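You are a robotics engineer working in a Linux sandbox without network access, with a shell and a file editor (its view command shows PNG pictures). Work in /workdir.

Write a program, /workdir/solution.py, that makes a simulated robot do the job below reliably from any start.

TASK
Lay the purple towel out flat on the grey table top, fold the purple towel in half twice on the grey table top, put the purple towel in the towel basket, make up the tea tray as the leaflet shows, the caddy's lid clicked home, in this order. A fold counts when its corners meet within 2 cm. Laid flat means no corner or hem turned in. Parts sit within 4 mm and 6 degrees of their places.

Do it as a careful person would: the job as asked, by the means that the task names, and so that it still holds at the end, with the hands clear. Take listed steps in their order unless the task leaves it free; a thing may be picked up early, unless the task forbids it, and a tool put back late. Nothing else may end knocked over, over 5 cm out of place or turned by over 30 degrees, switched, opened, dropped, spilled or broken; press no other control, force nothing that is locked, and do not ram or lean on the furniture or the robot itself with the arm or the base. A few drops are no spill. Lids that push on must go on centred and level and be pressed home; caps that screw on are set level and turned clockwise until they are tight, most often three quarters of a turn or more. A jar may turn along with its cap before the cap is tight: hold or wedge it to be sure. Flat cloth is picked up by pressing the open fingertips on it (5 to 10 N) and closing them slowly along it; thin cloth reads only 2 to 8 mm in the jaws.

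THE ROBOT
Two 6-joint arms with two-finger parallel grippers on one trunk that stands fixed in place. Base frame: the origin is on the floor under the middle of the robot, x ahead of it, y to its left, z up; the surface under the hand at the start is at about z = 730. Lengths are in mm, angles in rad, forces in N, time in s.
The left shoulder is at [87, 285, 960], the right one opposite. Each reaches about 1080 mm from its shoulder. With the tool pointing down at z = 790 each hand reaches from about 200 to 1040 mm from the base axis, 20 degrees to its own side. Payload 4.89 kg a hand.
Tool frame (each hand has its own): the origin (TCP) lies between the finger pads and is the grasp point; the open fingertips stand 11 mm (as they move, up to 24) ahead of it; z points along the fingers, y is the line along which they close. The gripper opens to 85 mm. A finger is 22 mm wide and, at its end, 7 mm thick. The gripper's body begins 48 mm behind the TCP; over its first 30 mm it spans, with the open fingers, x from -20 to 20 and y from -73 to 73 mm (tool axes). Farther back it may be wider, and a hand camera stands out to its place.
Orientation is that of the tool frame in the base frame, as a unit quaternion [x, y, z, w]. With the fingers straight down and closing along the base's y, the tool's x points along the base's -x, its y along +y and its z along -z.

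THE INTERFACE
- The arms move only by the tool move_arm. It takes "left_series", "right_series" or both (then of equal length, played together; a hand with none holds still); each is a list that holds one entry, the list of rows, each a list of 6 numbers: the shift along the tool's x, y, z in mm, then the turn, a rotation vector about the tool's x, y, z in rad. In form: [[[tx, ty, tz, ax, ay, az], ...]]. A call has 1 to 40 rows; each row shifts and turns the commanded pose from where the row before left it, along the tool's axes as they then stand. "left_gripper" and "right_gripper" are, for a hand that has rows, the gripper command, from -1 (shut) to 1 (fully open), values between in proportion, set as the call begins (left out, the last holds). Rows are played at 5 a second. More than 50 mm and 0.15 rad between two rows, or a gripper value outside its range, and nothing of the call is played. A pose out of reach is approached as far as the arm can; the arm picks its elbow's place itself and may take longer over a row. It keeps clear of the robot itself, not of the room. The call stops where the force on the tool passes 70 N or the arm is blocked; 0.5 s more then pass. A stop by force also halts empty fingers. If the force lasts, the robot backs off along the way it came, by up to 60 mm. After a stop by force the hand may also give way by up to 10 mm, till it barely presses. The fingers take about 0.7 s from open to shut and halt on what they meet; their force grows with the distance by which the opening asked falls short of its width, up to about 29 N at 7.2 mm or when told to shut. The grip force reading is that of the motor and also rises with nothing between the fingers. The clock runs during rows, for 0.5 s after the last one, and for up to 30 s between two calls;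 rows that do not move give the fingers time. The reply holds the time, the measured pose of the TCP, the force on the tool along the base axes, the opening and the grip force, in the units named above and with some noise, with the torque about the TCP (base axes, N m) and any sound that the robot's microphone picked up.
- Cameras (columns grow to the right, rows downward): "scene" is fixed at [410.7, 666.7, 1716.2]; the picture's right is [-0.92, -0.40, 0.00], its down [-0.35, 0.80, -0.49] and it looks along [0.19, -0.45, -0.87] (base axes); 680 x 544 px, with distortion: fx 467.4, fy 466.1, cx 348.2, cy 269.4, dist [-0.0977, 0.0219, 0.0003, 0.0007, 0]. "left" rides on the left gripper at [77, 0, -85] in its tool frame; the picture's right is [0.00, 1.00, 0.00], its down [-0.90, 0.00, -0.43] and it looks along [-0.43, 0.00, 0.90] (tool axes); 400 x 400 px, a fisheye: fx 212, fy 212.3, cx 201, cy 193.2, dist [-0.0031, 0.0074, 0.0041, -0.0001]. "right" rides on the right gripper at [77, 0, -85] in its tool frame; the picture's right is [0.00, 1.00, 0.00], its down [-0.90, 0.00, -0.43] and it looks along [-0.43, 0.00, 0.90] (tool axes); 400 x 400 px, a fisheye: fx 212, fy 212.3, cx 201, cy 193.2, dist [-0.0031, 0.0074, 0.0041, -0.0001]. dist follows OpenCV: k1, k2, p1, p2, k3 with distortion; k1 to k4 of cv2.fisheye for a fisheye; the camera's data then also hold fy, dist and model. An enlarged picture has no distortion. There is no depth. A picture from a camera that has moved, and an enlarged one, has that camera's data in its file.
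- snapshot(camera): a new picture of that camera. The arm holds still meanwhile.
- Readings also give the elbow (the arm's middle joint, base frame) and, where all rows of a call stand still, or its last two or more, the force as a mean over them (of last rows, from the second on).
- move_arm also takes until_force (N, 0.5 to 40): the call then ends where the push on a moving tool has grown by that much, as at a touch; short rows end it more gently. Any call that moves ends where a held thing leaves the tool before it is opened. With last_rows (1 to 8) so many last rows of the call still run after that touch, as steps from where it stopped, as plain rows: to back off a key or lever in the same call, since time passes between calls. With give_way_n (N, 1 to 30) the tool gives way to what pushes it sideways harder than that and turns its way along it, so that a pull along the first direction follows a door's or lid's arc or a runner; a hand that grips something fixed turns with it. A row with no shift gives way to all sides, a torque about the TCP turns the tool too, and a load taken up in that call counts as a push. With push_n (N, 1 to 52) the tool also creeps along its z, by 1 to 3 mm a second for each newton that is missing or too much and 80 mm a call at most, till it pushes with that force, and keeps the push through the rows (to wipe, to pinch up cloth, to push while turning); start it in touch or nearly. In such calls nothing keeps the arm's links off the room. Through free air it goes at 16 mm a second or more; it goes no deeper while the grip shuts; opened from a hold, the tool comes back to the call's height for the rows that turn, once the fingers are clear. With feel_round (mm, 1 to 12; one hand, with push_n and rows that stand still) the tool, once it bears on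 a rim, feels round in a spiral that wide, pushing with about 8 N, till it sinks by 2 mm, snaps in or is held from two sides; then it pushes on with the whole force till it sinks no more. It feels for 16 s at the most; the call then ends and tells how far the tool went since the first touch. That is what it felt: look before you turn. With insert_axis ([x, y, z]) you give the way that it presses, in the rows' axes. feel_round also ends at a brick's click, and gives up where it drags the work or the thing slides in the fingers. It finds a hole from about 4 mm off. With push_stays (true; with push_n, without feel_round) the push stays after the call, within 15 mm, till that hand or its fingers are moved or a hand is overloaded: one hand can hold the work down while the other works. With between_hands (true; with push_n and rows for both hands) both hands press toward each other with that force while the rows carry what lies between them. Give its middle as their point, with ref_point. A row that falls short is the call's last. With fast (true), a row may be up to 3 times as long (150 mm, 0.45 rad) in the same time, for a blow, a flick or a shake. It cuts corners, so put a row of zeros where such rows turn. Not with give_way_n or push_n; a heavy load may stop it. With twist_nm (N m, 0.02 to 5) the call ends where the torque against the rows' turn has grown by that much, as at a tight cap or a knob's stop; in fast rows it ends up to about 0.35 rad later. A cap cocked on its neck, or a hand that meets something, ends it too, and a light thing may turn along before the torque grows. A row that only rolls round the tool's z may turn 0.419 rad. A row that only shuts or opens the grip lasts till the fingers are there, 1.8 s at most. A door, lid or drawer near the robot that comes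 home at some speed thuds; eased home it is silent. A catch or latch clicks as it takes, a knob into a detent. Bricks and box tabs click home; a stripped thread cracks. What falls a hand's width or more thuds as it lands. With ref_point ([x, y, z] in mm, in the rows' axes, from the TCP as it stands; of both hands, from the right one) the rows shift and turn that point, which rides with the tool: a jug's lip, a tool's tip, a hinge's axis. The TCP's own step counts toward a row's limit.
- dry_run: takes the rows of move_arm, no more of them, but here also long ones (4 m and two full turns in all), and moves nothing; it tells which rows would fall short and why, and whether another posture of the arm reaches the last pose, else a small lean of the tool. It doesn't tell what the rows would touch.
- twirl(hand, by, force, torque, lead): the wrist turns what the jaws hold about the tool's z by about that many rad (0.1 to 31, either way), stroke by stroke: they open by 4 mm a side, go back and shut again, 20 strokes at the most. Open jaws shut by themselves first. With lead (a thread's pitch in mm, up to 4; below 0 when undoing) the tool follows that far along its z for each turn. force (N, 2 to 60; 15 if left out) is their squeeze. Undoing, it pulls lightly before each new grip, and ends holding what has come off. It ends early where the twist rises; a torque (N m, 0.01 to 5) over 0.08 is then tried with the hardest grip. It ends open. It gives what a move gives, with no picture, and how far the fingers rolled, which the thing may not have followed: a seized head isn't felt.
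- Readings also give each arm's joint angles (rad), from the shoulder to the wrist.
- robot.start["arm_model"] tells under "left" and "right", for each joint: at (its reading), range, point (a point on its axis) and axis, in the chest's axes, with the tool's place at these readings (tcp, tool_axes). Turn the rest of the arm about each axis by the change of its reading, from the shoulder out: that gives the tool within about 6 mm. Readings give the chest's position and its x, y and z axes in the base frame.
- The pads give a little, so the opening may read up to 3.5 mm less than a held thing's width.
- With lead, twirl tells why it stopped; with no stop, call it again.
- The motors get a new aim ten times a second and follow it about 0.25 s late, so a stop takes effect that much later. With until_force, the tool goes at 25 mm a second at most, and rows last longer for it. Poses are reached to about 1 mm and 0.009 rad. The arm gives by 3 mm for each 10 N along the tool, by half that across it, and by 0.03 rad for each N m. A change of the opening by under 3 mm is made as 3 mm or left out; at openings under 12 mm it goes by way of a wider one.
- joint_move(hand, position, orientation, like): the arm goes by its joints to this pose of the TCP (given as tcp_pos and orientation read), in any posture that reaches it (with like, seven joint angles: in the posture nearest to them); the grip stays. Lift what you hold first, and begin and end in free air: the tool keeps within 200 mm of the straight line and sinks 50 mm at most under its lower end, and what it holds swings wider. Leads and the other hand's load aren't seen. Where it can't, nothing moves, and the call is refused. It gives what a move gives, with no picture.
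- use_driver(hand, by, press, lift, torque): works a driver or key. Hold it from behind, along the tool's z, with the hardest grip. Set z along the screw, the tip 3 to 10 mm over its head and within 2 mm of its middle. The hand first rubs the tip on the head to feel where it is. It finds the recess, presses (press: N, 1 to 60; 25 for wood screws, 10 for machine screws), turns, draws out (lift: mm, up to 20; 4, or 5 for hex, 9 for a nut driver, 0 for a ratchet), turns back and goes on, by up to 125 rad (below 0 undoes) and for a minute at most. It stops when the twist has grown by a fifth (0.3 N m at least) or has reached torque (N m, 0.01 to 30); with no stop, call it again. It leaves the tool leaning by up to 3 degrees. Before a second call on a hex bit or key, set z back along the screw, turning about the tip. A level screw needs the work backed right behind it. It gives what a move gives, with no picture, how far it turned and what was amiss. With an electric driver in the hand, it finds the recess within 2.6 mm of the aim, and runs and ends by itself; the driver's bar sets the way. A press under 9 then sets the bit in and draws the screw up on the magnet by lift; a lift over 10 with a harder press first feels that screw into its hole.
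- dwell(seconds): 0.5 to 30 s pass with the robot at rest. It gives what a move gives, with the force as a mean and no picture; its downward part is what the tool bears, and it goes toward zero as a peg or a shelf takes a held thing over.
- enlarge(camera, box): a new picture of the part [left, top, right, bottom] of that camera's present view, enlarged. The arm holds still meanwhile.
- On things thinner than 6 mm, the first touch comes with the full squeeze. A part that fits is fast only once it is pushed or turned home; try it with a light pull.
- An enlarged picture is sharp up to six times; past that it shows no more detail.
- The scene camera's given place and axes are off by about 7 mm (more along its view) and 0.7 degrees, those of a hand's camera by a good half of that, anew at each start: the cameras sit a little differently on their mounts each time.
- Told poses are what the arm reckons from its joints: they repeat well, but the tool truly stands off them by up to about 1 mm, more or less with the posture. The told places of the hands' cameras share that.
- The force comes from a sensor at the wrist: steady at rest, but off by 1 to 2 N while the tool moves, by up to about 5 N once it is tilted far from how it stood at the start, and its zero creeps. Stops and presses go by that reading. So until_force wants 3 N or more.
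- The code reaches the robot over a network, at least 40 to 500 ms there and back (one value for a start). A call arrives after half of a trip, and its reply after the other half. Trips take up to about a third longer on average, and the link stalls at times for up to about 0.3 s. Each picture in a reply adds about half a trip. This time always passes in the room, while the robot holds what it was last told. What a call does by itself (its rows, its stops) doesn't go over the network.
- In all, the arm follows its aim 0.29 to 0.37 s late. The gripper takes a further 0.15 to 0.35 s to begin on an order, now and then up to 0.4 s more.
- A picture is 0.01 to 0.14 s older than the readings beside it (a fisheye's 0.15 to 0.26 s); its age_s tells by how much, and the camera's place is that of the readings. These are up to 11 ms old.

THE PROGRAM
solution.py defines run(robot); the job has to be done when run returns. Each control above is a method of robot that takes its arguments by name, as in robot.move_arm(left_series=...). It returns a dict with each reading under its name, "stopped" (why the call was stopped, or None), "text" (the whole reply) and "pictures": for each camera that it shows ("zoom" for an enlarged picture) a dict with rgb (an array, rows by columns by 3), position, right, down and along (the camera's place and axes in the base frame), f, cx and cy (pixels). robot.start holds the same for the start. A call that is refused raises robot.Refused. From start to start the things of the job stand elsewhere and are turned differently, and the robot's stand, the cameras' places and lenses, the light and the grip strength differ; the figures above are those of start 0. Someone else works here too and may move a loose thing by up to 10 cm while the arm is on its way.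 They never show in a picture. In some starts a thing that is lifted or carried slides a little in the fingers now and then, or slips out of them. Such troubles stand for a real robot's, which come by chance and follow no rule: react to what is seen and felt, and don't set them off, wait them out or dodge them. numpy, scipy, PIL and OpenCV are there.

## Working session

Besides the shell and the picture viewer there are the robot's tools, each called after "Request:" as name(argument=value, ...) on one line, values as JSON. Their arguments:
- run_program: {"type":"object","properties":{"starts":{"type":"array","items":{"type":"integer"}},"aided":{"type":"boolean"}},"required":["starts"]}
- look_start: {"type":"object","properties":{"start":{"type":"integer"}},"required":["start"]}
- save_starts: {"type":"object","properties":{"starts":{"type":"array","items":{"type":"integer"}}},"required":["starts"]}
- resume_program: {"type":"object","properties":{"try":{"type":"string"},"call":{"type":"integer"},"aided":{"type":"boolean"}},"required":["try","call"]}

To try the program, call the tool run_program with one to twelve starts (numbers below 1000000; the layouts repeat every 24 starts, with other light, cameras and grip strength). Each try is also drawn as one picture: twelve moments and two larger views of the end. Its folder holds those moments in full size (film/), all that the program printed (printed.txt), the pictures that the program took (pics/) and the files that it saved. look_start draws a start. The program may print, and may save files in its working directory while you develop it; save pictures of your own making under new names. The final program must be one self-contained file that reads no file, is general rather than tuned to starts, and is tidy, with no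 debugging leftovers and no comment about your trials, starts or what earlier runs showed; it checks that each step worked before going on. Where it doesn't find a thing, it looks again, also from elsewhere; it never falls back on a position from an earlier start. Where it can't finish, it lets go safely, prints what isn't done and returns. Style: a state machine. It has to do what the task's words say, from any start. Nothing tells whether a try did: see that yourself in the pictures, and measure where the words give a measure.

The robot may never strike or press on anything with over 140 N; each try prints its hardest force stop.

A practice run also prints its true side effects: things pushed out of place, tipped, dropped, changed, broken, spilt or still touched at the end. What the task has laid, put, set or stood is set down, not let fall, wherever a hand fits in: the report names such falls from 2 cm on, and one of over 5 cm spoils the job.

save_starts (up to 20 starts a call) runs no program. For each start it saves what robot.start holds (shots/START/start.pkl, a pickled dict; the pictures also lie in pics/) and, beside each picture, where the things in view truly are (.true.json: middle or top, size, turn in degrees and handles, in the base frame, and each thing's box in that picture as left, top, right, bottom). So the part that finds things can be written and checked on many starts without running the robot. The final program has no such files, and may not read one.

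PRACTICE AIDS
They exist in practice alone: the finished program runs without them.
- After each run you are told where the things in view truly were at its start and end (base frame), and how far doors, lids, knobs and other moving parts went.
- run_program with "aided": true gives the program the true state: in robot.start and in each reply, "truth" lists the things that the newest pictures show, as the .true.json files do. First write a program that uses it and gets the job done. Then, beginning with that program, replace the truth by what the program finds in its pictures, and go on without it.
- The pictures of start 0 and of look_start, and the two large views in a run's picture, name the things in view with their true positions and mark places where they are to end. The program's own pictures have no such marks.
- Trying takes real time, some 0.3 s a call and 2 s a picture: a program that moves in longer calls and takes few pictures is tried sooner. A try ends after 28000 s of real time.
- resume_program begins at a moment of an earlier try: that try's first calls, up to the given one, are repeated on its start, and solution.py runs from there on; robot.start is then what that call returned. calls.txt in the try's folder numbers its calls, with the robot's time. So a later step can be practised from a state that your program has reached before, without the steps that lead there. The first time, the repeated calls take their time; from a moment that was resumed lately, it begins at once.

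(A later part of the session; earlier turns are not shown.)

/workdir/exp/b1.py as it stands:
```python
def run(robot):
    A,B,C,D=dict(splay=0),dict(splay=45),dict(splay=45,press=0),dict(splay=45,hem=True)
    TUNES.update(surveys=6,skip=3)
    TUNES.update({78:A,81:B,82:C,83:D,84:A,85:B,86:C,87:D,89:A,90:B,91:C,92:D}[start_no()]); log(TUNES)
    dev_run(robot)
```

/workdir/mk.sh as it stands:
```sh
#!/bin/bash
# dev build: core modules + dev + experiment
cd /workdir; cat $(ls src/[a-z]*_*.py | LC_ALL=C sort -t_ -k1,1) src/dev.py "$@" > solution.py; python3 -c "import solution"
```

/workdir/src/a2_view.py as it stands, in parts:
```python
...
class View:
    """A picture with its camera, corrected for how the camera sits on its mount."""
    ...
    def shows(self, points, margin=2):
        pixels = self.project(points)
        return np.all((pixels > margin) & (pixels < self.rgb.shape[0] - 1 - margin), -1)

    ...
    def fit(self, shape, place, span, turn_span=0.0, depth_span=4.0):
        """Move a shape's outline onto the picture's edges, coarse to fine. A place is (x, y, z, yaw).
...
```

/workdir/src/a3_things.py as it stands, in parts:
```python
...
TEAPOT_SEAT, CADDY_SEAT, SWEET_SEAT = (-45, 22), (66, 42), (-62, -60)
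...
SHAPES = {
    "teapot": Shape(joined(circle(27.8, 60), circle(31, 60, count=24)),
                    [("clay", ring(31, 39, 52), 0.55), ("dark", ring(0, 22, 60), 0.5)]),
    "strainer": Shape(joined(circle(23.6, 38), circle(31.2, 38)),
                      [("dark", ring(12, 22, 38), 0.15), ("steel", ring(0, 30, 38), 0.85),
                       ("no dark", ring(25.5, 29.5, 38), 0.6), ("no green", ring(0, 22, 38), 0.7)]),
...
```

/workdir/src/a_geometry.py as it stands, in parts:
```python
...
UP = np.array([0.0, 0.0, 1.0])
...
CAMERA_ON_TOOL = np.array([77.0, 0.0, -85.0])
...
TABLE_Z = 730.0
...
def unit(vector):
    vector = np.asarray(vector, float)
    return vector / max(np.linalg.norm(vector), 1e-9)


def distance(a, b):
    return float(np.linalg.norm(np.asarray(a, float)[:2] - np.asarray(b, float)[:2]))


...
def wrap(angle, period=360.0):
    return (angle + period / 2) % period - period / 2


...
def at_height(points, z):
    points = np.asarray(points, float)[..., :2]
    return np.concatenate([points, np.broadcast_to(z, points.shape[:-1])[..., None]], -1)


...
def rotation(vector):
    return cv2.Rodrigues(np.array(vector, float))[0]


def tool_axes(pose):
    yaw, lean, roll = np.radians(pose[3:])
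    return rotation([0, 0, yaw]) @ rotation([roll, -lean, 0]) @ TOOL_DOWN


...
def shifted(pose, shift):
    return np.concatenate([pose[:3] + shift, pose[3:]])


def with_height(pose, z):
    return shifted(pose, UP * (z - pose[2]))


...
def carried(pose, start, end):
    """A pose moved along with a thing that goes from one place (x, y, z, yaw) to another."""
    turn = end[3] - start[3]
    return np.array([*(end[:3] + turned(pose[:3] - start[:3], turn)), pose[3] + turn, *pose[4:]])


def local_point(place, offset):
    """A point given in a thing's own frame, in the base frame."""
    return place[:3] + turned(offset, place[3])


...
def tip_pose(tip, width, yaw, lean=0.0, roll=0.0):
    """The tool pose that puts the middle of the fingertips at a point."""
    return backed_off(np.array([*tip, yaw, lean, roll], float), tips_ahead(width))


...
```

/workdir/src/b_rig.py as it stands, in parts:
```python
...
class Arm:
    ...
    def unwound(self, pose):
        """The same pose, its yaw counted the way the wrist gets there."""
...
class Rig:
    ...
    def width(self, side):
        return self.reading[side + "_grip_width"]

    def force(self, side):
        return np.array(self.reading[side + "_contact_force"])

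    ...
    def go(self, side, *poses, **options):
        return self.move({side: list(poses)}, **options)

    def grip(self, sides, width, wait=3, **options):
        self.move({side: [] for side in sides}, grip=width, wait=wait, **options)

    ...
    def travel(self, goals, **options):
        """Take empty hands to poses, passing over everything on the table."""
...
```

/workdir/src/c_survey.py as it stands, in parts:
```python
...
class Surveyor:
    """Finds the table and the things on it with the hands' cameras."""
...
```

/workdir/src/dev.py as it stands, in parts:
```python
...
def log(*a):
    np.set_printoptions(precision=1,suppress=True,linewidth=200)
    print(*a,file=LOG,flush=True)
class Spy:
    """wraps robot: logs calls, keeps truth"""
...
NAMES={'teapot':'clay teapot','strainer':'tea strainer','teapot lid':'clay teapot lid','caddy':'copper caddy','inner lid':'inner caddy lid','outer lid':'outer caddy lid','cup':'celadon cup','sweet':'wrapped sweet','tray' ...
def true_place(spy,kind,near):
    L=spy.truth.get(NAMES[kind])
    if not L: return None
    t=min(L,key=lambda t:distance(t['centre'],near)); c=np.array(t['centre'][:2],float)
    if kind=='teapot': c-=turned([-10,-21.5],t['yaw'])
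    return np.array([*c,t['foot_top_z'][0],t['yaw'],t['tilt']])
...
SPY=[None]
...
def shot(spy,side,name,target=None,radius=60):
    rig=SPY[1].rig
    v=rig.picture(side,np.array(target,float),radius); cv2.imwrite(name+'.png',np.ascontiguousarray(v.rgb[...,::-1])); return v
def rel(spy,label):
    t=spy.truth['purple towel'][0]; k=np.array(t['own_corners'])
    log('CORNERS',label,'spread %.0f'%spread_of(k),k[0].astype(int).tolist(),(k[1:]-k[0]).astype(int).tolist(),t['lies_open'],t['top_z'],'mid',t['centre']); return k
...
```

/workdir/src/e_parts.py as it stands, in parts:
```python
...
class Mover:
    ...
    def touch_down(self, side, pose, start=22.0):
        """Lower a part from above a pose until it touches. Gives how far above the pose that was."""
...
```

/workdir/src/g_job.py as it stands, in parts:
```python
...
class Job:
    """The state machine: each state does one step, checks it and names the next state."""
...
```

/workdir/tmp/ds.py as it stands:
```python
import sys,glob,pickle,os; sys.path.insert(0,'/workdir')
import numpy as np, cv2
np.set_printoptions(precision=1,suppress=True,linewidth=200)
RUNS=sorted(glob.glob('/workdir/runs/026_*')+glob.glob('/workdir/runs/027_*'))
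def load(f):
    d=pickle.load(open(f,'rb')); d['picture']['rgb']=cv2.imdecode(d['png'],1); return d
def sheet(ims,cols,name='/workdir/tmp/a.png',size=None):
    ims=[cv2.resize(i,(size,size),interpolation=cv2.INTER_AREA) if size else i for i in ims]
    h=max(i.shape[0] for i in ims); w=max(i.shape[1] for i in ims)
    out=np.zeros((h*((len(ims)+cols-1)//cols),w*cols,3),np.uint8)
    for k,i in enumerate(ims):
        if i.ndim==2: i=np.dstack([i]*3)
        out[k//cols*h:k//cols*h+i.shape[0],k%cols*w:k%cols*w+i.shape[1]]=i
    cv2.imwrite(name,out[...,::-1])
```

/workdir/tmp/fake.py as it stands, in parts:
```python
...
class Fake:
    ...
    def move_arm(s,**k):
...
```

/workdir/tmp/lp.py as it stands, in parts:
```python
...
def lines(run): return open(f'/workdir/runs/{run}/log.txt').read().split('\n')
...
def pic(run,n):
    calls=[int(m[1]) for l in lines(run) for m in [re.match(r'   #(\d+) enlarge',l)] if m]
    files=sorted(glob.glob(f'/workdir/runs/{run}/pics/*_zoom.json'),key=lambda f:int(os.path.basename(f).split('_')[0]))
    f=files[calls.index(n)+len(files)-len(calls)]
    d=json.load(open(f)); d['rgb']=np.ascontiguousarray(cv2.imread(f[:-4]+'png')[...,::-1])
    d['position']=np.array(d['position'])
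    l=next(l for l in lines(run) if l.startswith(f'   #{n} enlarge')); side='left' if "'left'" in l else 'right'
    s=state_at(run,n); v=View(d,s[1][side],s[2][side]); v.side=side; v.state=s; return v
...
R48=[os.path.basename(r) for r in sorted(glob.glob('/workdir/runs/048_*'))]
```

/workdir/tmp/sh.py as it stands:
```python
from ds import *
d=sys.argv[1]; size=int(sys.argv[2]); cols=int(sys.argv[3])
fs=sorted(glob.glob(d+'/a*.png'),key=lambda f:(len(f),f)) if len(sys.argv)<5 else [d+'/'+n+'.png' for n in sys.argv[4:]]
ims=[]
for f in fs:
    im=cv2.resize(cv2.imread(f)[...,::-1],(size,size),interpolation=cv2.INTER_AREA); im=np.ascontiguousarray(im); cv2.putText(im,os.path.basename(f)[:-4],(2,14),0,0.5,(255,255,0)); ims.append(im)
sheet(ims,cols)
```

View /workdir/tmp/a.png

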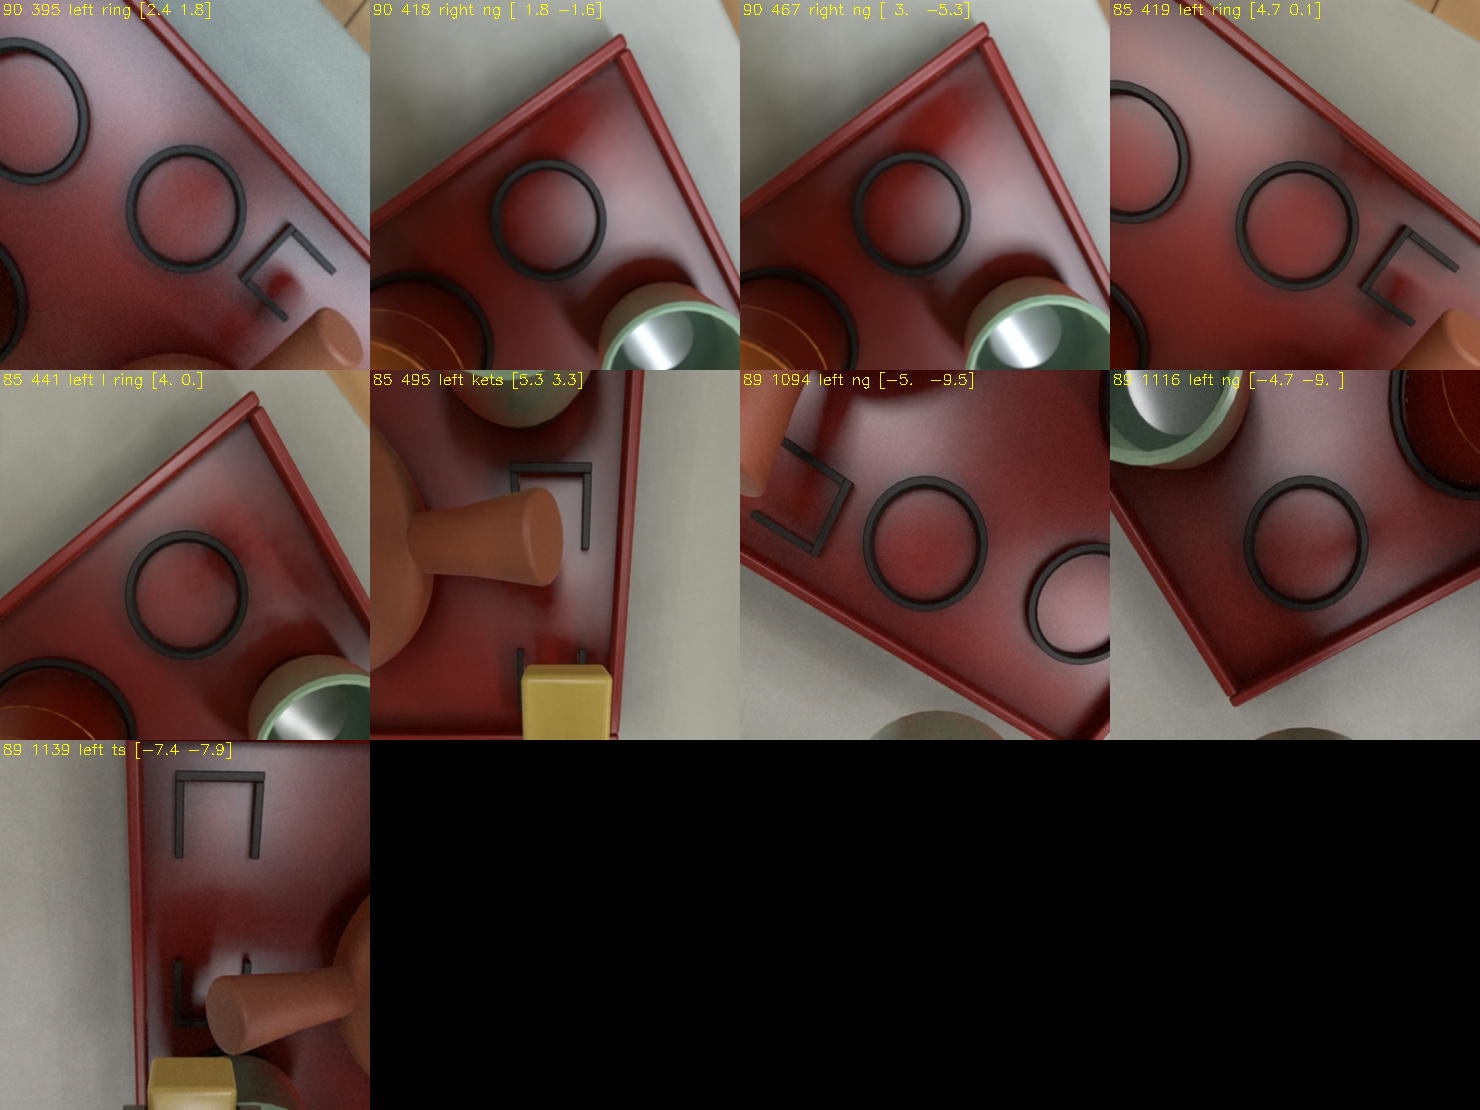

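```bash
cd /workdir && ls shots | tr '\n' ' '; grep -n -m1 -B0 -A75 "=== survey" runs/048_start90/log.txt | grep -E "^[0-9]+-   #" | sed -n 26,62p | cut -c1-110; cat > tmp/cal.py <<'EOF'
from lp import *
def truth0(run):
    s=int(run.split('start')[-1])%24; L=[]
    for f in glob.glob(f'/workdir/shots/{s}/pics/*.true.json'):
        d=json.load(open(f)); L+=d if isinstance(d,list) else d['things']
    out=[]
    for t in L:
        for k,nm in NAMES.items():
            if t['name']==nm and k in Surveyor.ROUND_KINDS and all(distance(t['centre'],p)>5 for _,p in out): out.append((k,np.array([*t['centre'][:2],730.,0])))
    return out
def survey_calls(run):
    out=[]; pose={}
    for l in lines(run):
        if l.startswith('=== make_room'): break
        m=re.match(r'   #(\d+) \S+ ([lr]) (\[.*?\])',l)
        if m: pose[m[2]]=np.array(eval(m[3]))
        m=re.match(r"   #(\d+) enlarge \{'camera': '(.)",l)
        if m: out.append((int(m[1]),m[2],pose[m[2]]))
    return out
def data(run):
    D={'l':[],'r':[]}; T=truth0(run)
    for n,s,pose in survey_calls(run):
        v=pic(run,n); raw=View(v.picture)
        for k,p in T:
            mid=p[:3]+UP*SHAPES[k].outline[0,:,2].mean()
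            if v.shows(mid+np.array([[30,30,0],[-30,-30,0],[30,-30,0],[-30,30,0]])).all():
                f,sc,dep=v.fit(SHAPES[k],p,6,0,6)
                if sc>0.35:
                    pt=at_height(f,mid[2]); pt=pt+unit(pt-v.position)*dep
                    D[s].append(dict(n=n,kind=k,pose=pose,true=mid,local=(pt-v.position)@v.axes,pos=raw.position,axes=raw.axes,cal=v.state[1][v.side],err=f[:2]-p[:2],dep=dep))
    return D
if __name__=='__main__':
    pickle.dump({r:data(r) for r in R48},open('cal.pkl','wb'))
EOF
cd tmp && time python3 cal.py
```

```text
0 1 10 11 12 13 14 15 16 17 18 19 2 20 21 22 23 24 25 26 27 3 4 5 6 7 8 9 28-   #26 enlarge {'camera': 'right', 'box': [98, 14, 304, 220]}
29-   #27 44.6 r [881.9, -561.0, 1064.3, 0.3, -0.8, 0.3] F[-0.2, -0.4, 0.4] w85.1 g0.0 j-19   
30-   #28 enlarge {'camera': 'right', 'box': [96, 14, 302, 220]}
31-   #29 53.9 r [530.7, -181.4, 875.0, -0.2, -0.1, -0.0] F[0.0, -0.3, 0.3] w85.1 g0.1 j12   
32-   #30 enlarge {'camera': 'right', 'box': [141, 118, 257, 234]}
33-   #31 58.3 r [590.3, -141.8, 874.2, 90.0, -0.2, 0.1] F[-0.3, -0.4, 0.2] w85.1 g0.0 j-75   
34-   #32 enlarge {'camera': 'right', 'box': [205, 81, 321, 197]}
35-   #33 61.8 r [486.8, -215.6, 875.1, 150.1, 0.0, 0.0] F[0.2, -0.2, 0.3] w85.1 g0.0 j-141   
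36-   #34 enlarge {'camera': 'right', 'box': [92, 100, 208, 216]}
37-   #35 70.0 r [529.3, -182.5, 875.3, -89.8, -0.1, 0.4] F[-0.1, -0.9, 0.2] w85.1 g0.1 j102   
38-   #36 enlarge {'camera': 'right', 'box': [142, 118, 258, 234]}
39-   #37 72.8 r [545.0, -208.5, 1039.5, -60.3, 0.0, -0.3] F[0.1, 0.0, -0.2] w85.1 g0.1 j69   
40-   #38 enlarge {'camera': 'right', 'box': [167, 91, 235, 159]}
41-   #39 80.6 r [370.5, -379.7, 1019.0, 0.2, -0.1, 0.3] F[0.1, -0.3, 0.4] w85.1 g0.0 j-18   
42-   #40 85.7 l [528.4, -182.7, 874.3, 0.2, 0.1, 0.1] F[0.1, 0.0, 0.2] w85.1 g0.0 j42   
43-   #41 enlarge {'camera': 'left', 'box': [141, 116, 257, 232]}
44-   #42 90.1 l [585.6, -144.1, 875.4, 90.0, -0.0, 0.2] F[0.4, 0.1, 0.9] w85.1 g0.1 j127   
45-   #43 enlarge {'camera': 'left', 'box': [204, 81, 320, 197]}
46-   #44 99.0 l [483.3, -216.9, 874.9, 150.3, -0.1, -0.0] F[0.5, -0.3, 0.6] w85.1 g0.1 j-163   
47-   #45 100.3 l [483.3, -216.9, 874.5, 150.3, -0.1, -0.0] F[0.3, -0.4, 0.7] w85.1 g0.0 j-163   
48-   #46 enlarge {'camera': 'left', 'box': [92, 100, 208, 216]}
49-   #47 105.2 l [525.9, -183.7, 875.0, -90.2, -0.0, 0.2] F[0.4, -0.2, 0.7] w85.1 g0.0 j-48   
50-   #48 enlarge {'camera': 'left', 'box': [142, 119, 258, 235]}
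51-   #49 108.0 l [540.9, -209.6, 1039.8, -60.0, 0.2, -0.1] F[0.3, 0.1, 0.4] w85.1 g0.1 j-17   
52-   #50 enlarge {'camera': 'left', 'box': [166, 91, 234, 159]}
57-   #51 133.4 l [369.0, 520.0, 1023.3, -0.0, -0.3, 0.2] F[0.2, -0.5, 0.3] w85.1 g0.0 j-42   
58-   #52 137.3 r [724.4, -1.8, 1068.4, -0.1, -4.8, -0.1] F[-0.1, -0.2, 0.0] w85.1 g0.0 j22   
59-   #53 enlarge {'camera': 'right', 'box': [96, 11, 306, 221]}
62-   #54 141.8 r [370.9, -380.1, 1021.0, 0.2, -0.2, 0.1] F[-0.1, 0.1, 0.7] w85.1 g0.1 j-18   
63-   #55 145.9 l [736.6, 223.8, 899.2, 0.1, 0.1, -0.2] F[-0.2, 0.1, 1.0] w85.1 g0.0 j5   
64-   #56 enlarge {'camera': 'left', 'box': [142, 108, 260, 226]}
65-   #57 147.6 l [736.4, 224.9, 837.0, 0.1, 0.1, -0.2] F[0.3, -0.1, 0.5] w85.1 g0.1 j5   
66-   #58 enlarge {'camera': 'left', 'box': [123, 112, 277, 266]}
67-   #59 150.7 l [736.2, 224.5, 780.9, -0.3, -0.2, 0.2] F[-0.1, 0.1, 0.9] w85.1 g0.1 j5 {'until_force': 6}  
68-   #60 151.8 l [735.0, 223.9, 781.0, 0.1, 0.5, 0.1] F[0.2, -0.3, 0.5] w85.1 g0.2 j5   
69-   #61 152.8 l [736.0, 224.6, 782.0, 0.1, 0.1, -0.2] F[-0.2, -0.3, 0.6] w85.1 g0.1 j5   
70-   #62 155.1 l [736.1, 224.7, 782.2, 0.1, -0.0, -0.1] F[-0.3, 0.4, 3.2] w62.3 g25.1 j5   
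real	0m16.283s
user	0m15.525s
sys	0m0.716s
```

```bash
cd /workdir/tmp && cat > cal2.py <<'EOF'
from lp import *
A=pickle.load(open('cal.pkl','rb'))
def fit(D):
    def res(m):
        out=[m[:3]/6,m[3:]/0.8]
        for d in D:
            e=((d['true']-d['pos'])@d['axes']-m[:3])@rotation(np.radians(m[3:])); far=np.linalg.norm(e)
            out+=[(unit(d['local'])*far-e)/0.8,[(np.linalg.norm(d['local'])/far-1)/0.015]]
        return np.concatenate(out)
    r=least_squares(res,np.zeros(6),loss='soft_l1'); return r.x,np.abs(r.fun[6:]).mean()
AX=np.array([[0,1,0],[-.9,0,-.43],[-.43,0,.9]]).T; AX/=np.linalg.norm(AX,axis=0)
def err(true,cal,rel):
    # rel: point in tool axes
    loc=((rel-CAMERA_ON_TOOL)@AX-true[:3])@rotation(np.radians(true[3:]))
    pos=CAMERA_ON_TOOL+AX@cal[:3]; ray=AX@rotation(np.radians(cal[3:]))@loc
    p=pos+ray*(rel[2]-pos[2])/ray[2]; return (p-rel)[:2]
for r,D in A.items():
    for s in 'lr':
        m,q=fit(D[s]); c=D[s][-1]['cal']
        print(r[-2:],s,len(D[s]),D[s][-1]['kind'][:8].ljust(8),'true',m,'cal',c,'%.2f'%q,'peek',err(m,c,np.array([55,0,105.])),'hover',err(m,c,np.array([0,0,125.])),'close',err(m,c,np.array([0,0,65.])))
EOF
python3 cal2.py
```

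```text
78 l 11 caddy    true [ 0.8  2.8 -2.9  0.4 -0.1  0.2] cal [ 0.9  2.6 -3.8  0.3 -0.2  0.3] 0.78 peek [0.1 0. ] hover [-0.2 -0.1] close [-0.2 -0.1]
78 r 15 caddy    true [ 1.5 -3.2 -3.4 -0.6 -0.4  0.1] cal [ 0.8 -2.4 -3.5 -0.4 -0.3  0.3] 0.51 peek [ 0.1 -0. ] hover [ 0.2 -0. ] close [-0.1 -0.2]
81 l 14 cup      true [-1.8 -2.8  3.3 -0.2  0.9  0.1] cal [-0.7 -2.9  4.  -0.2  0.5  0.1] 0.60 peek [ 0.1 -0.1] hover [ 0.3 -0.3] close [0.3 0. ]
81 r 11 caddy    true [-0.5 -0.7  0.3  0.4  0.2  0.3] cal [ 0.1 -0.3 -0.4  0.5  0.1  0.2] 0.48 peek [ 0.1 -0.1] hover [-0.1 -0.1] close [-0.2  0.1]
82 l 13 strainer true [-2.7  1.6  0.2 -0.2  0.1 -0. ] cal [-1.4  1.6  1.9 -0.1 -0.3 -0.2] 0.80 peek [-0.2  0. ] hover [ 0.3 -0.1] close [0.5 0.3]
82 r 11 inner li true [ 4.2  1.  11.1  0.6  0.2  0.2] cal [ 5.  -0.3 11.6  0.3 -0.1  0.1] 0.65 peek [ 0.  -0.2] hover [ 0.  -0.4] close [ 0.5 -0. ]
83 l 13 strainer true [ 2.2  0.1 -2.9  0.  -0.3  0.2] cal [ 1.1 -0.6 -1.9 -0.1  0.1  0.1] 0.66 peek [-0.1 -0.1] hover [0.1 0.2] close [ 0.4 -0.1]
83 r 11 caddy    true [ 4.9  2.6 -1.9 -0.   0.1 -0.1] cal [ 5.3  2.5 -1.8 -0.1 -0.  -0.1] 0.45 peek [0.  0.1] hover [0.1 0. ] close [0.1 0.1]
84 l 9 strainer true [-1.1 -0.3 -5.6 -0.4  0.  -0.1] cal [-1.4  1.7 -5.   0.1  0.1  0.1] 0.49 peek [-0.4  0.1] hover [-0.2  0. ] close [-0.6 -0.1]
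84 r 15 caddy    true [ 3.3 -1.4  3.7 -0.3  0.1  0. ] cal [ 2.6 -1.3  3.  -0.3  0.2 -0. ] 0.54 peek [ 0.2 -0.2] hover [ 0.  -0.1] close [-0.1 -0.3]
85 l 10 strainer true [-3.5 -3.1  4.7  0.6  0.4  0.5] cal [-3.4 -4.1  5.9  0.4  0.3  0.3] 0.69 peek [-0.1 -0.2] hover [ 0.2 -0.1] close [0.6 0. ]
85 r 14 caddy    true [ 3.   2.2  0.4 -0.1  0.3 -0.3] cal [ 3.5  2.7  0.8  0.1  0.1 -0.1] 0.53 peek [0.  0.1] hover [ 0.2 -0.2] close [ 0.  -0.1]
86 l 14 caddy    true [-1.5 -0.  -2.1  0.  -0.3 -0.4] cal [-0.6  0.5 -2.4  0.2 -0.5 -0.5] 0.55 peek [ 0.2 -0. ] hover [ 0.2 -0.1] close [0.  0.2]
86 r 11 caddy    true [ 3.3  2.2 -2.6  0.4 -0.3 -0.2] cal [ 3.5  1.6 -3.   0.2 -0.4 -0.2] 0.61 peek [-0.  -0.1] hover [-0.2 -0.2] close [-0.1 -0.1]
87 l 11 caddy    true [-4.3  2.5 -1.7 -0.2 -0.2 -0.3] cal [-4.6  3.7 -2.   0.  -0.1 -0.3] 0.75 peek [-0.1  0.2] hover [-0.1  0.2] close [-0.4  0.1]
87 r 14 caddy    true [ 1.6  0.4  1.9 -0.5 -0.4 -0.2] cal [ 1.6  0.5  2.3 -0.4 -0.4 -0.2] 0.60 peek [ 0.3 -0. ] hover [ 0.4 -0.1] close [ 0.3 -0.1]
89 l 18 caddy    true [-1.6  3.4  0.5  0.  -0.2 -0.3] cal [-1.4  3.4  1.   0.  -0.4  0. ] 0.55 peek [-0.1  0.1] hover [ 0.  -0.2] close [ 0.1 -0.2]
89 r 11 outer li true [ 3.6 -1.2 -0.3  0.1 -0.1  0. ] cal [ 3.3 -1.3 -0.2  0.1 -0.1  0.2] 0.32 peek [-0.1  0.1] hover [-0.1 -0. ] close [-0.  -0.1]
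90 l 10 outer li true [-0.5  2.3  2.1 -0.1  0.2  0.6] cal [0.2 2.7 3.1 0.  0.  0.5] 0.41 peek [-0.2  0.1] hover [0.  0.1] close [0.  0.3]
90 r 15 outer li true [  3.9  -0.3 -10.3  -0.2  -0.4  -0.1] cal [ 3.4  0.5 -8.3  0.1 -0.3  0. ] 0.67 peek [-0.4 -0. ] hover [ 0.2 -0.1] close [ 0.2 -0.2]
91 l 13 caddy    true [ 1.2  1.6 -4.8 -0.1 -0.3 -0.1] cal [ 1.6  2.  -4.9  0.1 -0.5 -0.3] 0.74 peek [ 0.4 -0.4] hover [ 0.5 -0.4] close [ 0.3 -0.2]
91 r 12 caddy    true [ 1.6  4.   0.4  0.3 -0.2  0.4] cal [ 1.6  3.8 -0.   0.2 -0.1  0.2] 0.53 peek [-0.  -0.1] hover [-0.1  0.2] close [-0.1  0.2]
92 l 11 caddy    true [-1.7  6.9  1.7  0.   0.2 -0. ] cal [-1.4  7.2  0.6  0.2  0.1  0.1] 0.66 peek [0.7 0.2] hover [0.5 0.1] close [0.2 0.1]
92 r 10 caddy    true [ 0.4  4.9 -0.3 -0.1  0.2  0.4] cal [ 1.2  5.8 -0.2  0.2 -0.1  0.5] 0.53 peek [ 0.1 -0.1] hover [ 0.2 -0.3] close [-0.1 -0. ]
```

```bash
cd /workdir && awk '/#406 /,/#428 /' runs/048_start90/log.txt | cut -c1-230; echo; awk '/#466 /,/#478 /' runs/048_start90/log.txt | cut -c1-330
```

```text
   #406 815.4 r [878.4, -117.2, 900.3, 14.9, -0.0, -0.2] F[-0.8, -0.7, 0.6] w77.1 g0.1 j-3   
   #407 enlarge {'camera': 'right', 'box': [141, 108, 259, 226]}
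   #408 817.0 r [877.4, -117.7, 839.8, 14.9, -0.0, -0.2] F[-0.3, -0.5, 0.8] w77.1 g0.1 j-3   
   #409 enlarge {'camera': 'right', 'box': [124, 113, 276, 265]}
   #410 820.1 r [877.6, -117.3, 784.9, 15.1, -0.2, 0.3] F[-0.4, -0.2, 1.1] w77.1 g0.0 j-4 {'until_force': 6}  
   #411 821.2 r [878.1, -118.5, 784.8, 15.1, -0.1, 0.2] F[-0.3, -0.2, 0.8] w77.1 g0.0 j-4   
   #412 822.5 r [877.4, -117.6, 784.8, 15.1, 0.5, 0.1] F[-0.6, -0.5, 0.5] w77.1 g0.0 j-3   
   #413 824.5 r [877.5, -117.6, 785.0, 15.1, 0.5, 0.1] F[-0.5, -0.6, 0.5] w52.8 g24.8 j-3   
   #414 825.6 r [877.7, -117.8, 805.4, 15.1, -0.0, -0.2] F[-0.4, -0.6, -0.5] w52.8 g25.0 j-3   
  * way [20, 20, 20, 20, 20, 20, 20, 20, 20, 20, 20, 20, 20, 20, 20, 20, 20, 20, 20, 20, 20, 20, 20, 20, 22, 45, 68, 91, 104, 104, 104, 104]
   #415 828.6 l [370.4, 519.9, 1019.7, -0.2, 0.1, -0.1] F[0.2, 0.0, 0.5] w85.1 g0.1 j-42   
   #416 836.3 r [554.0, 302.1, 889.3, 54.9, -0.1, 0.1] F[0.1, -0.2, 0.0] w52.8 g25.0 j-8   
   #417 enlarge {'camera': 'right', 'box': [105, 161, 295, 351]}
  * in hand cup [ 1.1 -0.1 -0.6] 0.0 0.77 0.51 ('true', array([ 0.7,  0.5, -0.4]), 'tilt', np.float64(1.0))
   #418 enlarge {'camera': 'right', 'box': [144, 62, 258, 176]}
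  * socket small ring [ 1.8 -1.6]
   #419 837.7 r [523.6, 256.1, 888.8, 54.9, -0.1, 0.1] F[-0.2, 0.0, 0.1] w52.8 g25.0 j-9   
   #420 839.0 r [524.5, 257.1, 817.4, 55.4, 0.2, -0.1] F[-0.4, -0.1, 0.1] w52.8 g24.5 j-9   
   #421 840.1 r [524.2, 255.4, 817.1, 54.9, 0.2, -0.1] F[-0.3, -0.6, -0.2] w52.8 g24.4 j-9   
   #422 841.3 r [523.4, 256.4, 816.4, 54.9, -0.3, 0.2] F[-0.6, -0.5, -0.5] w52.8 g24.9 j-9   
   #423 843.7 r [524.3, 255.5, 798.8, 54.9, -0.3, 0.2] F[-0.2, -0.4, 1.3] w52.8 g25.1 j-9 {'until_force': 4} stopped in row 9 (right hand): the force on the tool changed by as much as was asked; the  
  * seated cup 5.92
   #424 854.0 r [523.7, 254.2, 792.3, 55.5, 0.5, -0.3] F[-0.3, -0.3, 1.2] w52.8 g24.6 j-10 {'push_n': 8, 'feel_round': 3} stopped in row 4 (right hand): it sank and bears again, or is held from two sides; the com 
  * TROUBLE assemble stopped in row 4 (right hand): it sank and bears again, or is held from two sides; the commanded pose is now the measured one
=== recover call 424 real 2158
   #425 862.2 r [877.8, -117.9, 844.0, 15.1, 0.0, 0.0] F[-0.4, -0.1, -0.1] w52.8 g24.6 j-4   
   #426 863.1 r [877.8, -117.9, 843.8, 15.1, 0.0, 0.0] F[-0.5, 0.0, -0.2] w52.8 g24.2 j-4   
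   #427 864.2 r [877.4, -117.9, 807.4, 15.1, 0.0, 0.0] F[-0.4, -0.3, -0.1] w52.8 g24.9 j-4   
   #428 865.3 r [878.0, -117.8, 806.1, 15.1, 0.0, 0.0] F[-0.8, -0.4, 0.0] w52.8 g24.9 j-4   

   #466 enlarge {'camera': 'right', 'box': [105, 161, 295, 351]}
  * in hand cup [ 0.3 -0.2  0.4] 0.0 -0.6 0.48 ('true', array([0.6, 0.4, 0.3]), 'tilt', np.float64(0.0))
   #467 enlarge {'camera': 'right', 'box': [145, 62, 257, 174]}
  * socket small ring [ 3.  -5.3]
   #468 955.9 r [524.8, 251.6, 890.6, 54.8, 0.1, 0.1] F[-0.5, 0.4, 0.3] w52.8 g24.5 j-9   
   #469 957.4 r [525.9, 252.7, 817.0, 54.9, 0.1, 0.1] F[-0.5, -0.2, 0.4] w52.8 g24.3 j-9   
   #470 958.5 r [525.0, 252.0, 816.6, 55.4, 0.1, 0.1] F[0.2, 0.0, 0.2] w52.8 g24.7 j-10   
   #471 959.5 r [524.6, 252.1, 817.3, 54.9, -0.2, -0.4] F[-0.4, 0.2, -0.1] w52.8 g24.3 j-9   
   #472 961.9 r [525.3, 252.5, 798.3, 54.9, -0.1, 0.1] F[-0.2, 0.0, 1.4] w52.8 g24.6 j-9 {'until_force': 4} stopped in row 9 (right hand): the force on the tool changed by as much as was asked; the  
  * seated cup 5.42
   #473 979.2 r [526.1, 253.4, 795.3, 55.2, 0.2, -0.1] F[1.4, 0.6, 7.2] w52.8 g24.3 j-9 {'push_n': 8, 'feel_round': 3}  
  * felt [1.  1.2 2.4]
   #474 982.1 r [526.2, 253.4, 795.3, 55.2, 0.3, -0.0] F[-0.4, 0.1, 0.9] w66.1 g0.1 j-9   
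   #475 983.2 r [525.5, 253.9, 821.8, 55.9, 0.1, -0.1] F[-0.3, -0.4, 0.9] w66.1 g0.1 j-10   
   #476 984.3 r [526.2, 253.6, 884.4, 55.4, 0.0, 0.0] F[0.0, -0.1, 0.5] w66.1 g0.0 j-10   
   #477 988.5 r [368.3, -380.2, 1017.6, -0.1, -0.1, 0.1] F[-0.5, -0.1, 0.9] w66.1 g0.1 j-18   
   #478 991.8 l [594.6, 252.7, 888.1, 0.0, -5.2, 0.0] F[-1.1, 0.4, 0.9] w85.1 g0.0 j3   
```

```bash
cd /workdir && cat > exp/i1.py <<'EOF'
def run(robot):
    spy=Spy(robot); job=Job(spy); SPY[:]=[spy,job]; rig=job.rig; side='left'
    pot=true_place(spy,'teapot',(0,0))[:4]; tray=true_place(spy,'tray',(0,0))[:4]; log(pot,tray)
    rng=np.random.default_rng(0)
    rig.travel({side:np.array([600,350,900,0,0,0.])},grip=10,wait=2)
    def raw(rows):
        a=np.array(rig.reading['left_tcp_pos']); R=tool_axes(rig.pose(side)); p0=rig.pose(side)
        rig.reading=spy.move_arm(left_series=[[[float(v) for v in r] for r in rows]])
        got=R.T@(np.array(rig.reading['left_tcp_pos'])-a); want=np.sum(rows,0)[:3]
        log('STEP',len(rows),want.round(2).tolist(),(got-want).round(2).tolist(),(rig.pose(side)-p0)[3:].round(2).tolist())
    Z=[0]*6
    for size in (0.0,0.1,0.3,0.8,2):
        for i in range(6):
            raw([[*(rng.normal(size=2)*size),0,0,0,0],Z])
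    for i in range(6): raw([[0.4,0,0,0,0,0],Z])
    for i in range(6): raw([[0,0,2,0,0,0]]*3+[Z])
    for i in range(3): raw([Z]*5)
    # inside grip
    def tp(label):
        spy.snapshot(camera='scene'); t=true_place(spy,'teapot',(0,0)); log('POT',label,t,rig.pose(side),rig.width(side),rig.force(side),rig.reading['left_moment'])
    yaw=wrap(pot[3],180); pose=tip_pose(at_height(pot,TABLE_Z+40),25,yaw)
    rig.travel({side:shifted(pose,UP*50)},grip=10)
    rig.go(side,pose,until_force=5)
    for w in (22,28,36,45):
        rig.grip([side],w,wait=4); tp(f'open {w}')
    shot(spy,side,'a1',at_height(pot,780),90)
    rig.go(side,shifted(pose,UP*50),speed=60,wait=2); tp('lifted')
    seat=np.array([*local_point(tray,(*TEAPOT_SEAT,8)),tray[3]]); goal=carried(pose,pot,seat); goal=rig.arms[side].unwound(goal)
    rig.go(side,with_height(goal,goal[2]+130),wait=2); tp('carried'); log('seat',seat)
    shot(spy,side,'a2',at_height(seat,860),90)
    off=shifted(goal,(2.5,0,0))
    log('early',job.mover.touch_down(side,off)); tp('touched')
    try: rig.grip([side],45,wait=4,push_n=8,feel_round=4)
    except Trouble as e: log(e)
    tp('felt'); log(spy.last['text']); log(true_place(spy,'tray',(0,0)))
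    rig.grip([side],10,wait=4); rig.go(side,shifted(rig.pose(side),UP*80)); tp('released')
EOF
./mk.sh exp/i1.py
```

```text
(no output)
```

Request:
run_program(starts=[0], aided=true)

```text
start 0: the program crashed; ended at 86 s after 64 calls; force stops 0; side effects: none; picture: runs/049_start0/film.png
truly, at the start (base frame, mm): purple towel middle [640.0, 118.0, 750.0], its own corners [[547.0, 155.0, 733.0], [594.0, 54.0, 733.0], [617.0, -7.0, 737.0], [751.0, 234.0, 737.0]], 33% lying open; grey table top top [808.0, 120.0, 730.0], turned -90.0 degrees; chaki basket top [744.0, -138.0, 734.0], turned -80.0 degrees; lacquer tea tray middle [549.0, 460.0, 740.0], turned -88.0 degrees; clay teapot middle [832.0, 549.0, 762.0], turned -153.0 degrees; tea strainer middle [750.0, 355.0, 749.0], turned 81.0 degrees; clay teapot lid middle [857.0, 325.0, 744.0], turned 142.0 degrees; copper caddy middle [562.0, -104.0, 762.0], turned 134.0 degrees; inner caddy lid middle [529.0, -214.0, 739.0], turned -130.0 degrees; celadon cup middle [875.0, 202.0, 758.0], turned 117.0 degrees; celadon cup middle [608.0, 270.0, 758.0], turned -65.0 degrees; wrapped sweet middle [497.0, 12.0, 738.0], turned -25.0 degrees; outer caddy lid middle [499.0, -420.0, 745.0], turned -76.0 degrees; towel basket middle [744.0, -138.0, 744.0], turned -80.0 degrees
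truly, at the end (base frame, mm): purple towel middle [640.0, 118.0, 750.0], its own corners [[547.0, 155.0, 733.0], [594.0, 54.0, 733.0], [617.0, -7.0, 737.0], [751.0, 234.0, 737.0]], 33% lying open; grey table top top [808.0, 120.0, 730.0], turned -90.0 degrees; chaki basket top [744.0, -138.0, 734.0], turned -80.0 degrees; lacquer tea tray middle [549.0, 460.0, 740.0], turned -88.0 degrees; clay teapot middle [833.0, 548.0, 762.0], turned -152.0 degrees; tea strainer middle [750.0, 355.0, 749.0], turned 81.0 degrees; clay teapot lid middle [857.0, 325.0, 744.0], turned 142.0 degrees; copper caddy middle [562.0, -104.0, 762.0], turned 134.0 degrees; inner caddy lid middle [529.0, -214.0, 739.0], turned -130.0 degrees; celadon cup middle [875.0, 202.0, 758.0], turned 117.0 degrees; celadon cup middle [608.0, 270.0, 758.0], turned -65.0 degrees; wrapped sweet middle [497.0, 12.0, 738.0], turned -25.0 degrees; outer caddy lid middle [499.0, -420.0, 745.0], turned -76.0 degrees; towel basket middle [744.0, -138.0, 744.0], turned -80.0 degrees
Traceback (most recent call last):
  File "solution.py", line 2143, in run
    log('early',job.mover.touch_down(side,off)); tp('touched')
                ~~~~~~~~~~~~~~~~~~~~^^^^^^^^^^
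  File "solution.py", line 1304, in touch_down
    raise Trouble("the part found nothing to stand on")
<run_path>.Trouble: the part found nothing to stand on
```

```bash
cd /workdir && grep -v "^   #" runs/049_start0/log.txt | cut -c1-260; grep "^   #" runs/049_start0/log.txt | tail -22 | cut -c1-200
```

```text
[ 832.9  525.3  730.  -153. ] [549. 460. 730. -88.]
STEP 2 [0.0, 0.0, 0.0] [0.0, 0.1, -0.1] [-0.0, 0.0, 0.0]
STEP 2 [0.0, 0.0, 0.0] [0.0, 0.0, 0.0] [0.0, 0.0, 0.0]
STEP 2 [0.0, 0.0, 0.0] [0.0, 0.0, 0.0] [0.0, 0.0, 0.0]
STEP 2 [0.0, 0.0, 0.0] [0.0, 0.0, 0.0] [0.0, 0.0, 0.0]
STEP 2 [0.0, 0.0, 0.0] [-0.0, 0.0, 0.1] [0.0, 0.0, 0.0]
STEP 2 [0.0, 0.0, 0.0] [0.0, 0.0, -0.1] [0.0, 0.0, 0.0]
STEP 2 [-0.23, -0.02, 0.0] [0.23, 0.02, 0.0] [0.0, 0.0, 0.0]
STEP 2 [-0.12, -0.07, 0.0] [0.12, 0.07, 0.0] [0.0, 0.0, 0.0]
STEP 2 [-0.05, -0.03, 0.0] [0.05, 0.03, 0.1] [0.0, 0.0, 0.0]
STEP 2 [0.04, 0.1, 0.0] [-0.04, -0.1, -0.1] [0.0, 0.0, 0.0]
STEP 2 [-0.01, 0.14, 0.0] [0.01, -0.14, 0.1] [0.0, 0.0, 0.0]
STEP 2 [-0.07, 0.04, 0.0] [-0.63, 0.26, -0.0] [0.0, 0.0, 0.0]
STEP 2 [0.27, 0.03, 0.0] [-0.27, -0.03, 0.0] [0.0, 0.0, 0.0]
STEP 2 [-0.22, -0.28, 0.0] [0.22, 0.28, 0.0] [0.0, 0.0, 0.0]
STEP 2 [-0.14, 0.07, 0.0] [0.14, -0.07, 0.0] [0.0, 0.0, 0.0]
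STEP 2 [-0.3, -0.06, 0.0] [0.3, 0.06, 0.0] [0.0, 0.0, 0.0]
STEP 2 [-0.05, 0.16, 0.0] [0.05, -0.16, 0.0] [0.0, 0.0, 0.0]
STEP 2 [0.06, 0.11, 0.0] [-0.06, -0.11, 0.0] [0.0, 0.0, 0.0]
STEP 2 [-0.52, -0.1, 0.0] [0.52, 0.1, 0.0] [0.0, 0.0, 0.0]
STEP 2 [0.63, 1.19, 0.0] [-0.33, -0.39, -0.1] [0.0, 0.0, 0.0]
STEP 2 [-1.01, 1.21, 0.0] [0.31, 0.39, -0.1] [-0.0, 0.0, 0.0]
STEP 2 [1.08, 0.63, 0.0] [-0.68, 0.27, 0.1] [0.0, 0.0, 0.0]
STEP 2 [0.21, -0.25, 0.0] [0.79, -0.35, -0.1] [-0.11, 0.0, -0.0]
STEP 2 [1.17, 1.57, 0.0] [-0.56, 0.43, 0.1] [0.11, -0.0, 0.0]
STEP 2 [3.6, 2.63, 0.0] [-0.3, -0.73, 0.01] [0.0, 0.0, 0.0]
STEP 2 [0.71, -2.42, 0.0] [0.49, -0.08, 0.1] [-0.11, 0.0, -0.0]
STEP 2 [-0.01, 1.31, 0.0] [-0.49, -0.01, -0.0] [0.11, -0.0, 0.0]
STEP 2 [-2.58, 0.79, 0.0] [0.28, 0.11, 0.2] [-0.0, 0.0, 0.0]
STEP 2 [0.86, 1.39, 0.0] [0.04, 0.51, -0.4] [0.0, 0.0, 0.0]
STEP 2 [-2.37, -1.32, 0.0] [0.47, -0.08, 0.2] [-0.0, 0.0, 0.0]
STEP 2 [0.4, 0.0, 0.0] [-0.4, 0.0, 0.0] [0.0, 0.0, 0.0]
STEP 2 [0.4, 0.0, 0.0] [-0.4, 0.0, 0.0] [0.0, 0.0, 0.0]
STEP 2 [0.4, 0.0, 0.0] [0.4, -0.3, -0.2] [-0.11, 0.0, -0.0]
STEP 2 [0.4, 0.0, 0.0] [-0.4, 0.0, 0.0] [0.11, -0.0, 0.0]
STEP 2 [0.4, 0.0, 0.0] [1.2, 0.4, -0.1] [-0.0, 0.0, 0.0]
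STEP 2 [0.4, 0.0, 0.0] [-0.5, 0.0, 0.1] [0.0, 0.0, 0.0]
STEP 4 [0, 0, 6] [-0.21, 0.0, 0.3] [-0.0, 0.0, 0.0]
STEP 4 [0, 0, 6] [-0.11, -0.1, 0.1] [0.0, 0.0, 0.0]
STEP 4 [0, 0, 6] [0.09, 0.3, 0.0] [-0.0, 0.0, 0.0]
STEP 4 [0, 0, 6] [-0.01, -0.2, -0.6] [0.0, 0.0, 0.0]
STEP 4 [0, 0, 6] [0.09, 0.1, 0.0] [-0.0, 0.0, 0.0]
STEP 4 [0, 0, 6] [-0.21, -0.1, -0.0] [0.0, 0.0, 0.0]
STEP 5 [0, 0, 0] [0.0, 0.0, -0.1] [0.0, 0.0, 0.0]
STEP 5 [0, 0, 0] [0.0, 0.0, 0.0] [0.0, 0.0, 0.0]
STEP 5 [0, 0, 0] [0.0, 0.0, 0.0] [0.0, 0.0, 0.0]
POT open 22 [ 832.9  525.3  730.  -153.     0. ] [832.8 525.6 793.3  27.1   0.3  -0.2] 21.9 [-0.5 -0.2  0. ] [0.03, -0.09, 0.0]
POT open 28 [ 832.9  525.3  729.  -153.     1. ] [832.7 525.5 793.3  27.1   0.2  -0.2] 26.7 [-0.3 -0.1  0.1] [-0.03, -0.04, 0.0]
POT open 36 [ 832.9  526.3  729.  -153.     1. ] [832.8 525.6 793.2  27.1   0.2  -0.2] 36.3 [-0.1  0.4 -0.4] [-0.04, -0.04, -0.02]
POT open 45 [ 833.3  525.3  729.  -152.     1. ] [832.8 525.6 794.1  27.1   0.2  -0.2] 42.9 [ 0.2 -1.6  2.3] [-0.06, -0.02, -0.02]
POT lifted [ 834.3  524.3  730.  -152.     0. ] [832.5 525.5 841.5  27.1   0.2  -0.2] 45.3 [ 0.2  0.3 -0.4] [-0.04, 0.03, -0.02]
POT carried [ 834.3  524.3  730.  -152.     0. ] [569.9 506.3 932.2  91.9   0.2  -0. ] 45.3 [ 0.4  0.3 -0.3] [-0.03, 0.05, -0.02]
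seat [569.4 505.7 738.  -88. ]
   #43 55.1 l [596.5, 357.0, 864.5, 0.0, -0.1, 0.0] F[0.0, 0.6, 0.0] w9.9 g0.1 j-8   
   #44 56.9 l [596.5, 357.0, 864.6, 0.0, -0.1, 0.0] F[0.0, 0.6, -0.1] w9.9 g0.1 j-8   
   #45 58.6 l [596.5, 357.0, 864.6, 0.0, -0.1, 0.0] F[0.1, 0.4, -0.2] w9.9 g0.1 j-8   
   #46 60.4 l [596.5, 357.0, 864.6, 0.0, -0.1, 0.0] F[0.2, 0.7, -0.2] w9.9 g0.0 j-8   
   #47 63.0 l [833.1, 524.7, 843.2, 27.1, -0.1, 0.1] F[0.3, 0.2, -0.2] w9.9 g0.1 j10   
   #48 65.8 l [832.8, 525.6, 793.1, 27.1, 0.2, -0.2] F[-0.4, 0.2, 0.1] w9.9 g0.0 j9 {'until_force': 5}  
   #49 67.8 l [832.8, 525.6, 793.3, 27.1, 0.3, -0.2] F[-0.5, -0.2, 0.0] w21.9 g0.0 j9   
   #50 snapshot {'camera': 'scene'}
   #51 70.0 l [832.7, 525.5, 793.3, 27.1, 0.2, -0.2] F[-0.3, -0.1, 0.1] w26.7 g0.2 j9   
   #52 snapshot {'camera': 'scene'}
   #53 72.3 l [832.8, 525.6, 793.2, 27.1, 0.2, -0.2] F[-0.1, 0.4, -0.4] w36.3 g0.2 j9   
   #54 snapshot {'camera': 'scene'}
   #55 75.1 l [832.8, 525.6, 794.1, 27.1, 0.2, -0.2] F[0.2, -1.6, 2.3] w42.9 g0.0 j9   
   #56 snapshot {'camera': 'scene'}
   #57 enlarge {'camera': 'left', 'box': [69, 107, 331, 369]}
   #58 77.8 l [832.5, 525.5, 841.5, 27.1, 0.2, -0.2] F[0.2, 0.3, -0.4] w45.3 g0.0 j9   
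   #59 snapshot {'camera': 'scene'}
   #60 81.0 l [569.9, 506.3, 932.2, 91.9, 0.2, -0.0] F[0.4, 0.3, -0.3] w45.3 g0.0 j67   
   #61 snapshot {'camera': 'scene'}
   #62 enlarge {'camera': 'left', 'box': [101, 94, 301, 294]}
   #63 83.3 l [571.6, 505.8, 822.9, 91.9, -0.1, 0.2] F[0.0, -0.2, 0.1] w45.3 g0.0 j67   
   #64 86.3 l [571.5, 505.7, 793.8, 91.9, 0.0, 0.2] F[-0.2, -0.5, 0.0] w45.3 g0.1 j67 {'until_force': 4}  
```

```bash
cd /workdir && python3 tmp/sh.py runs/049_start0 500 2
```

```text
(no output)
```

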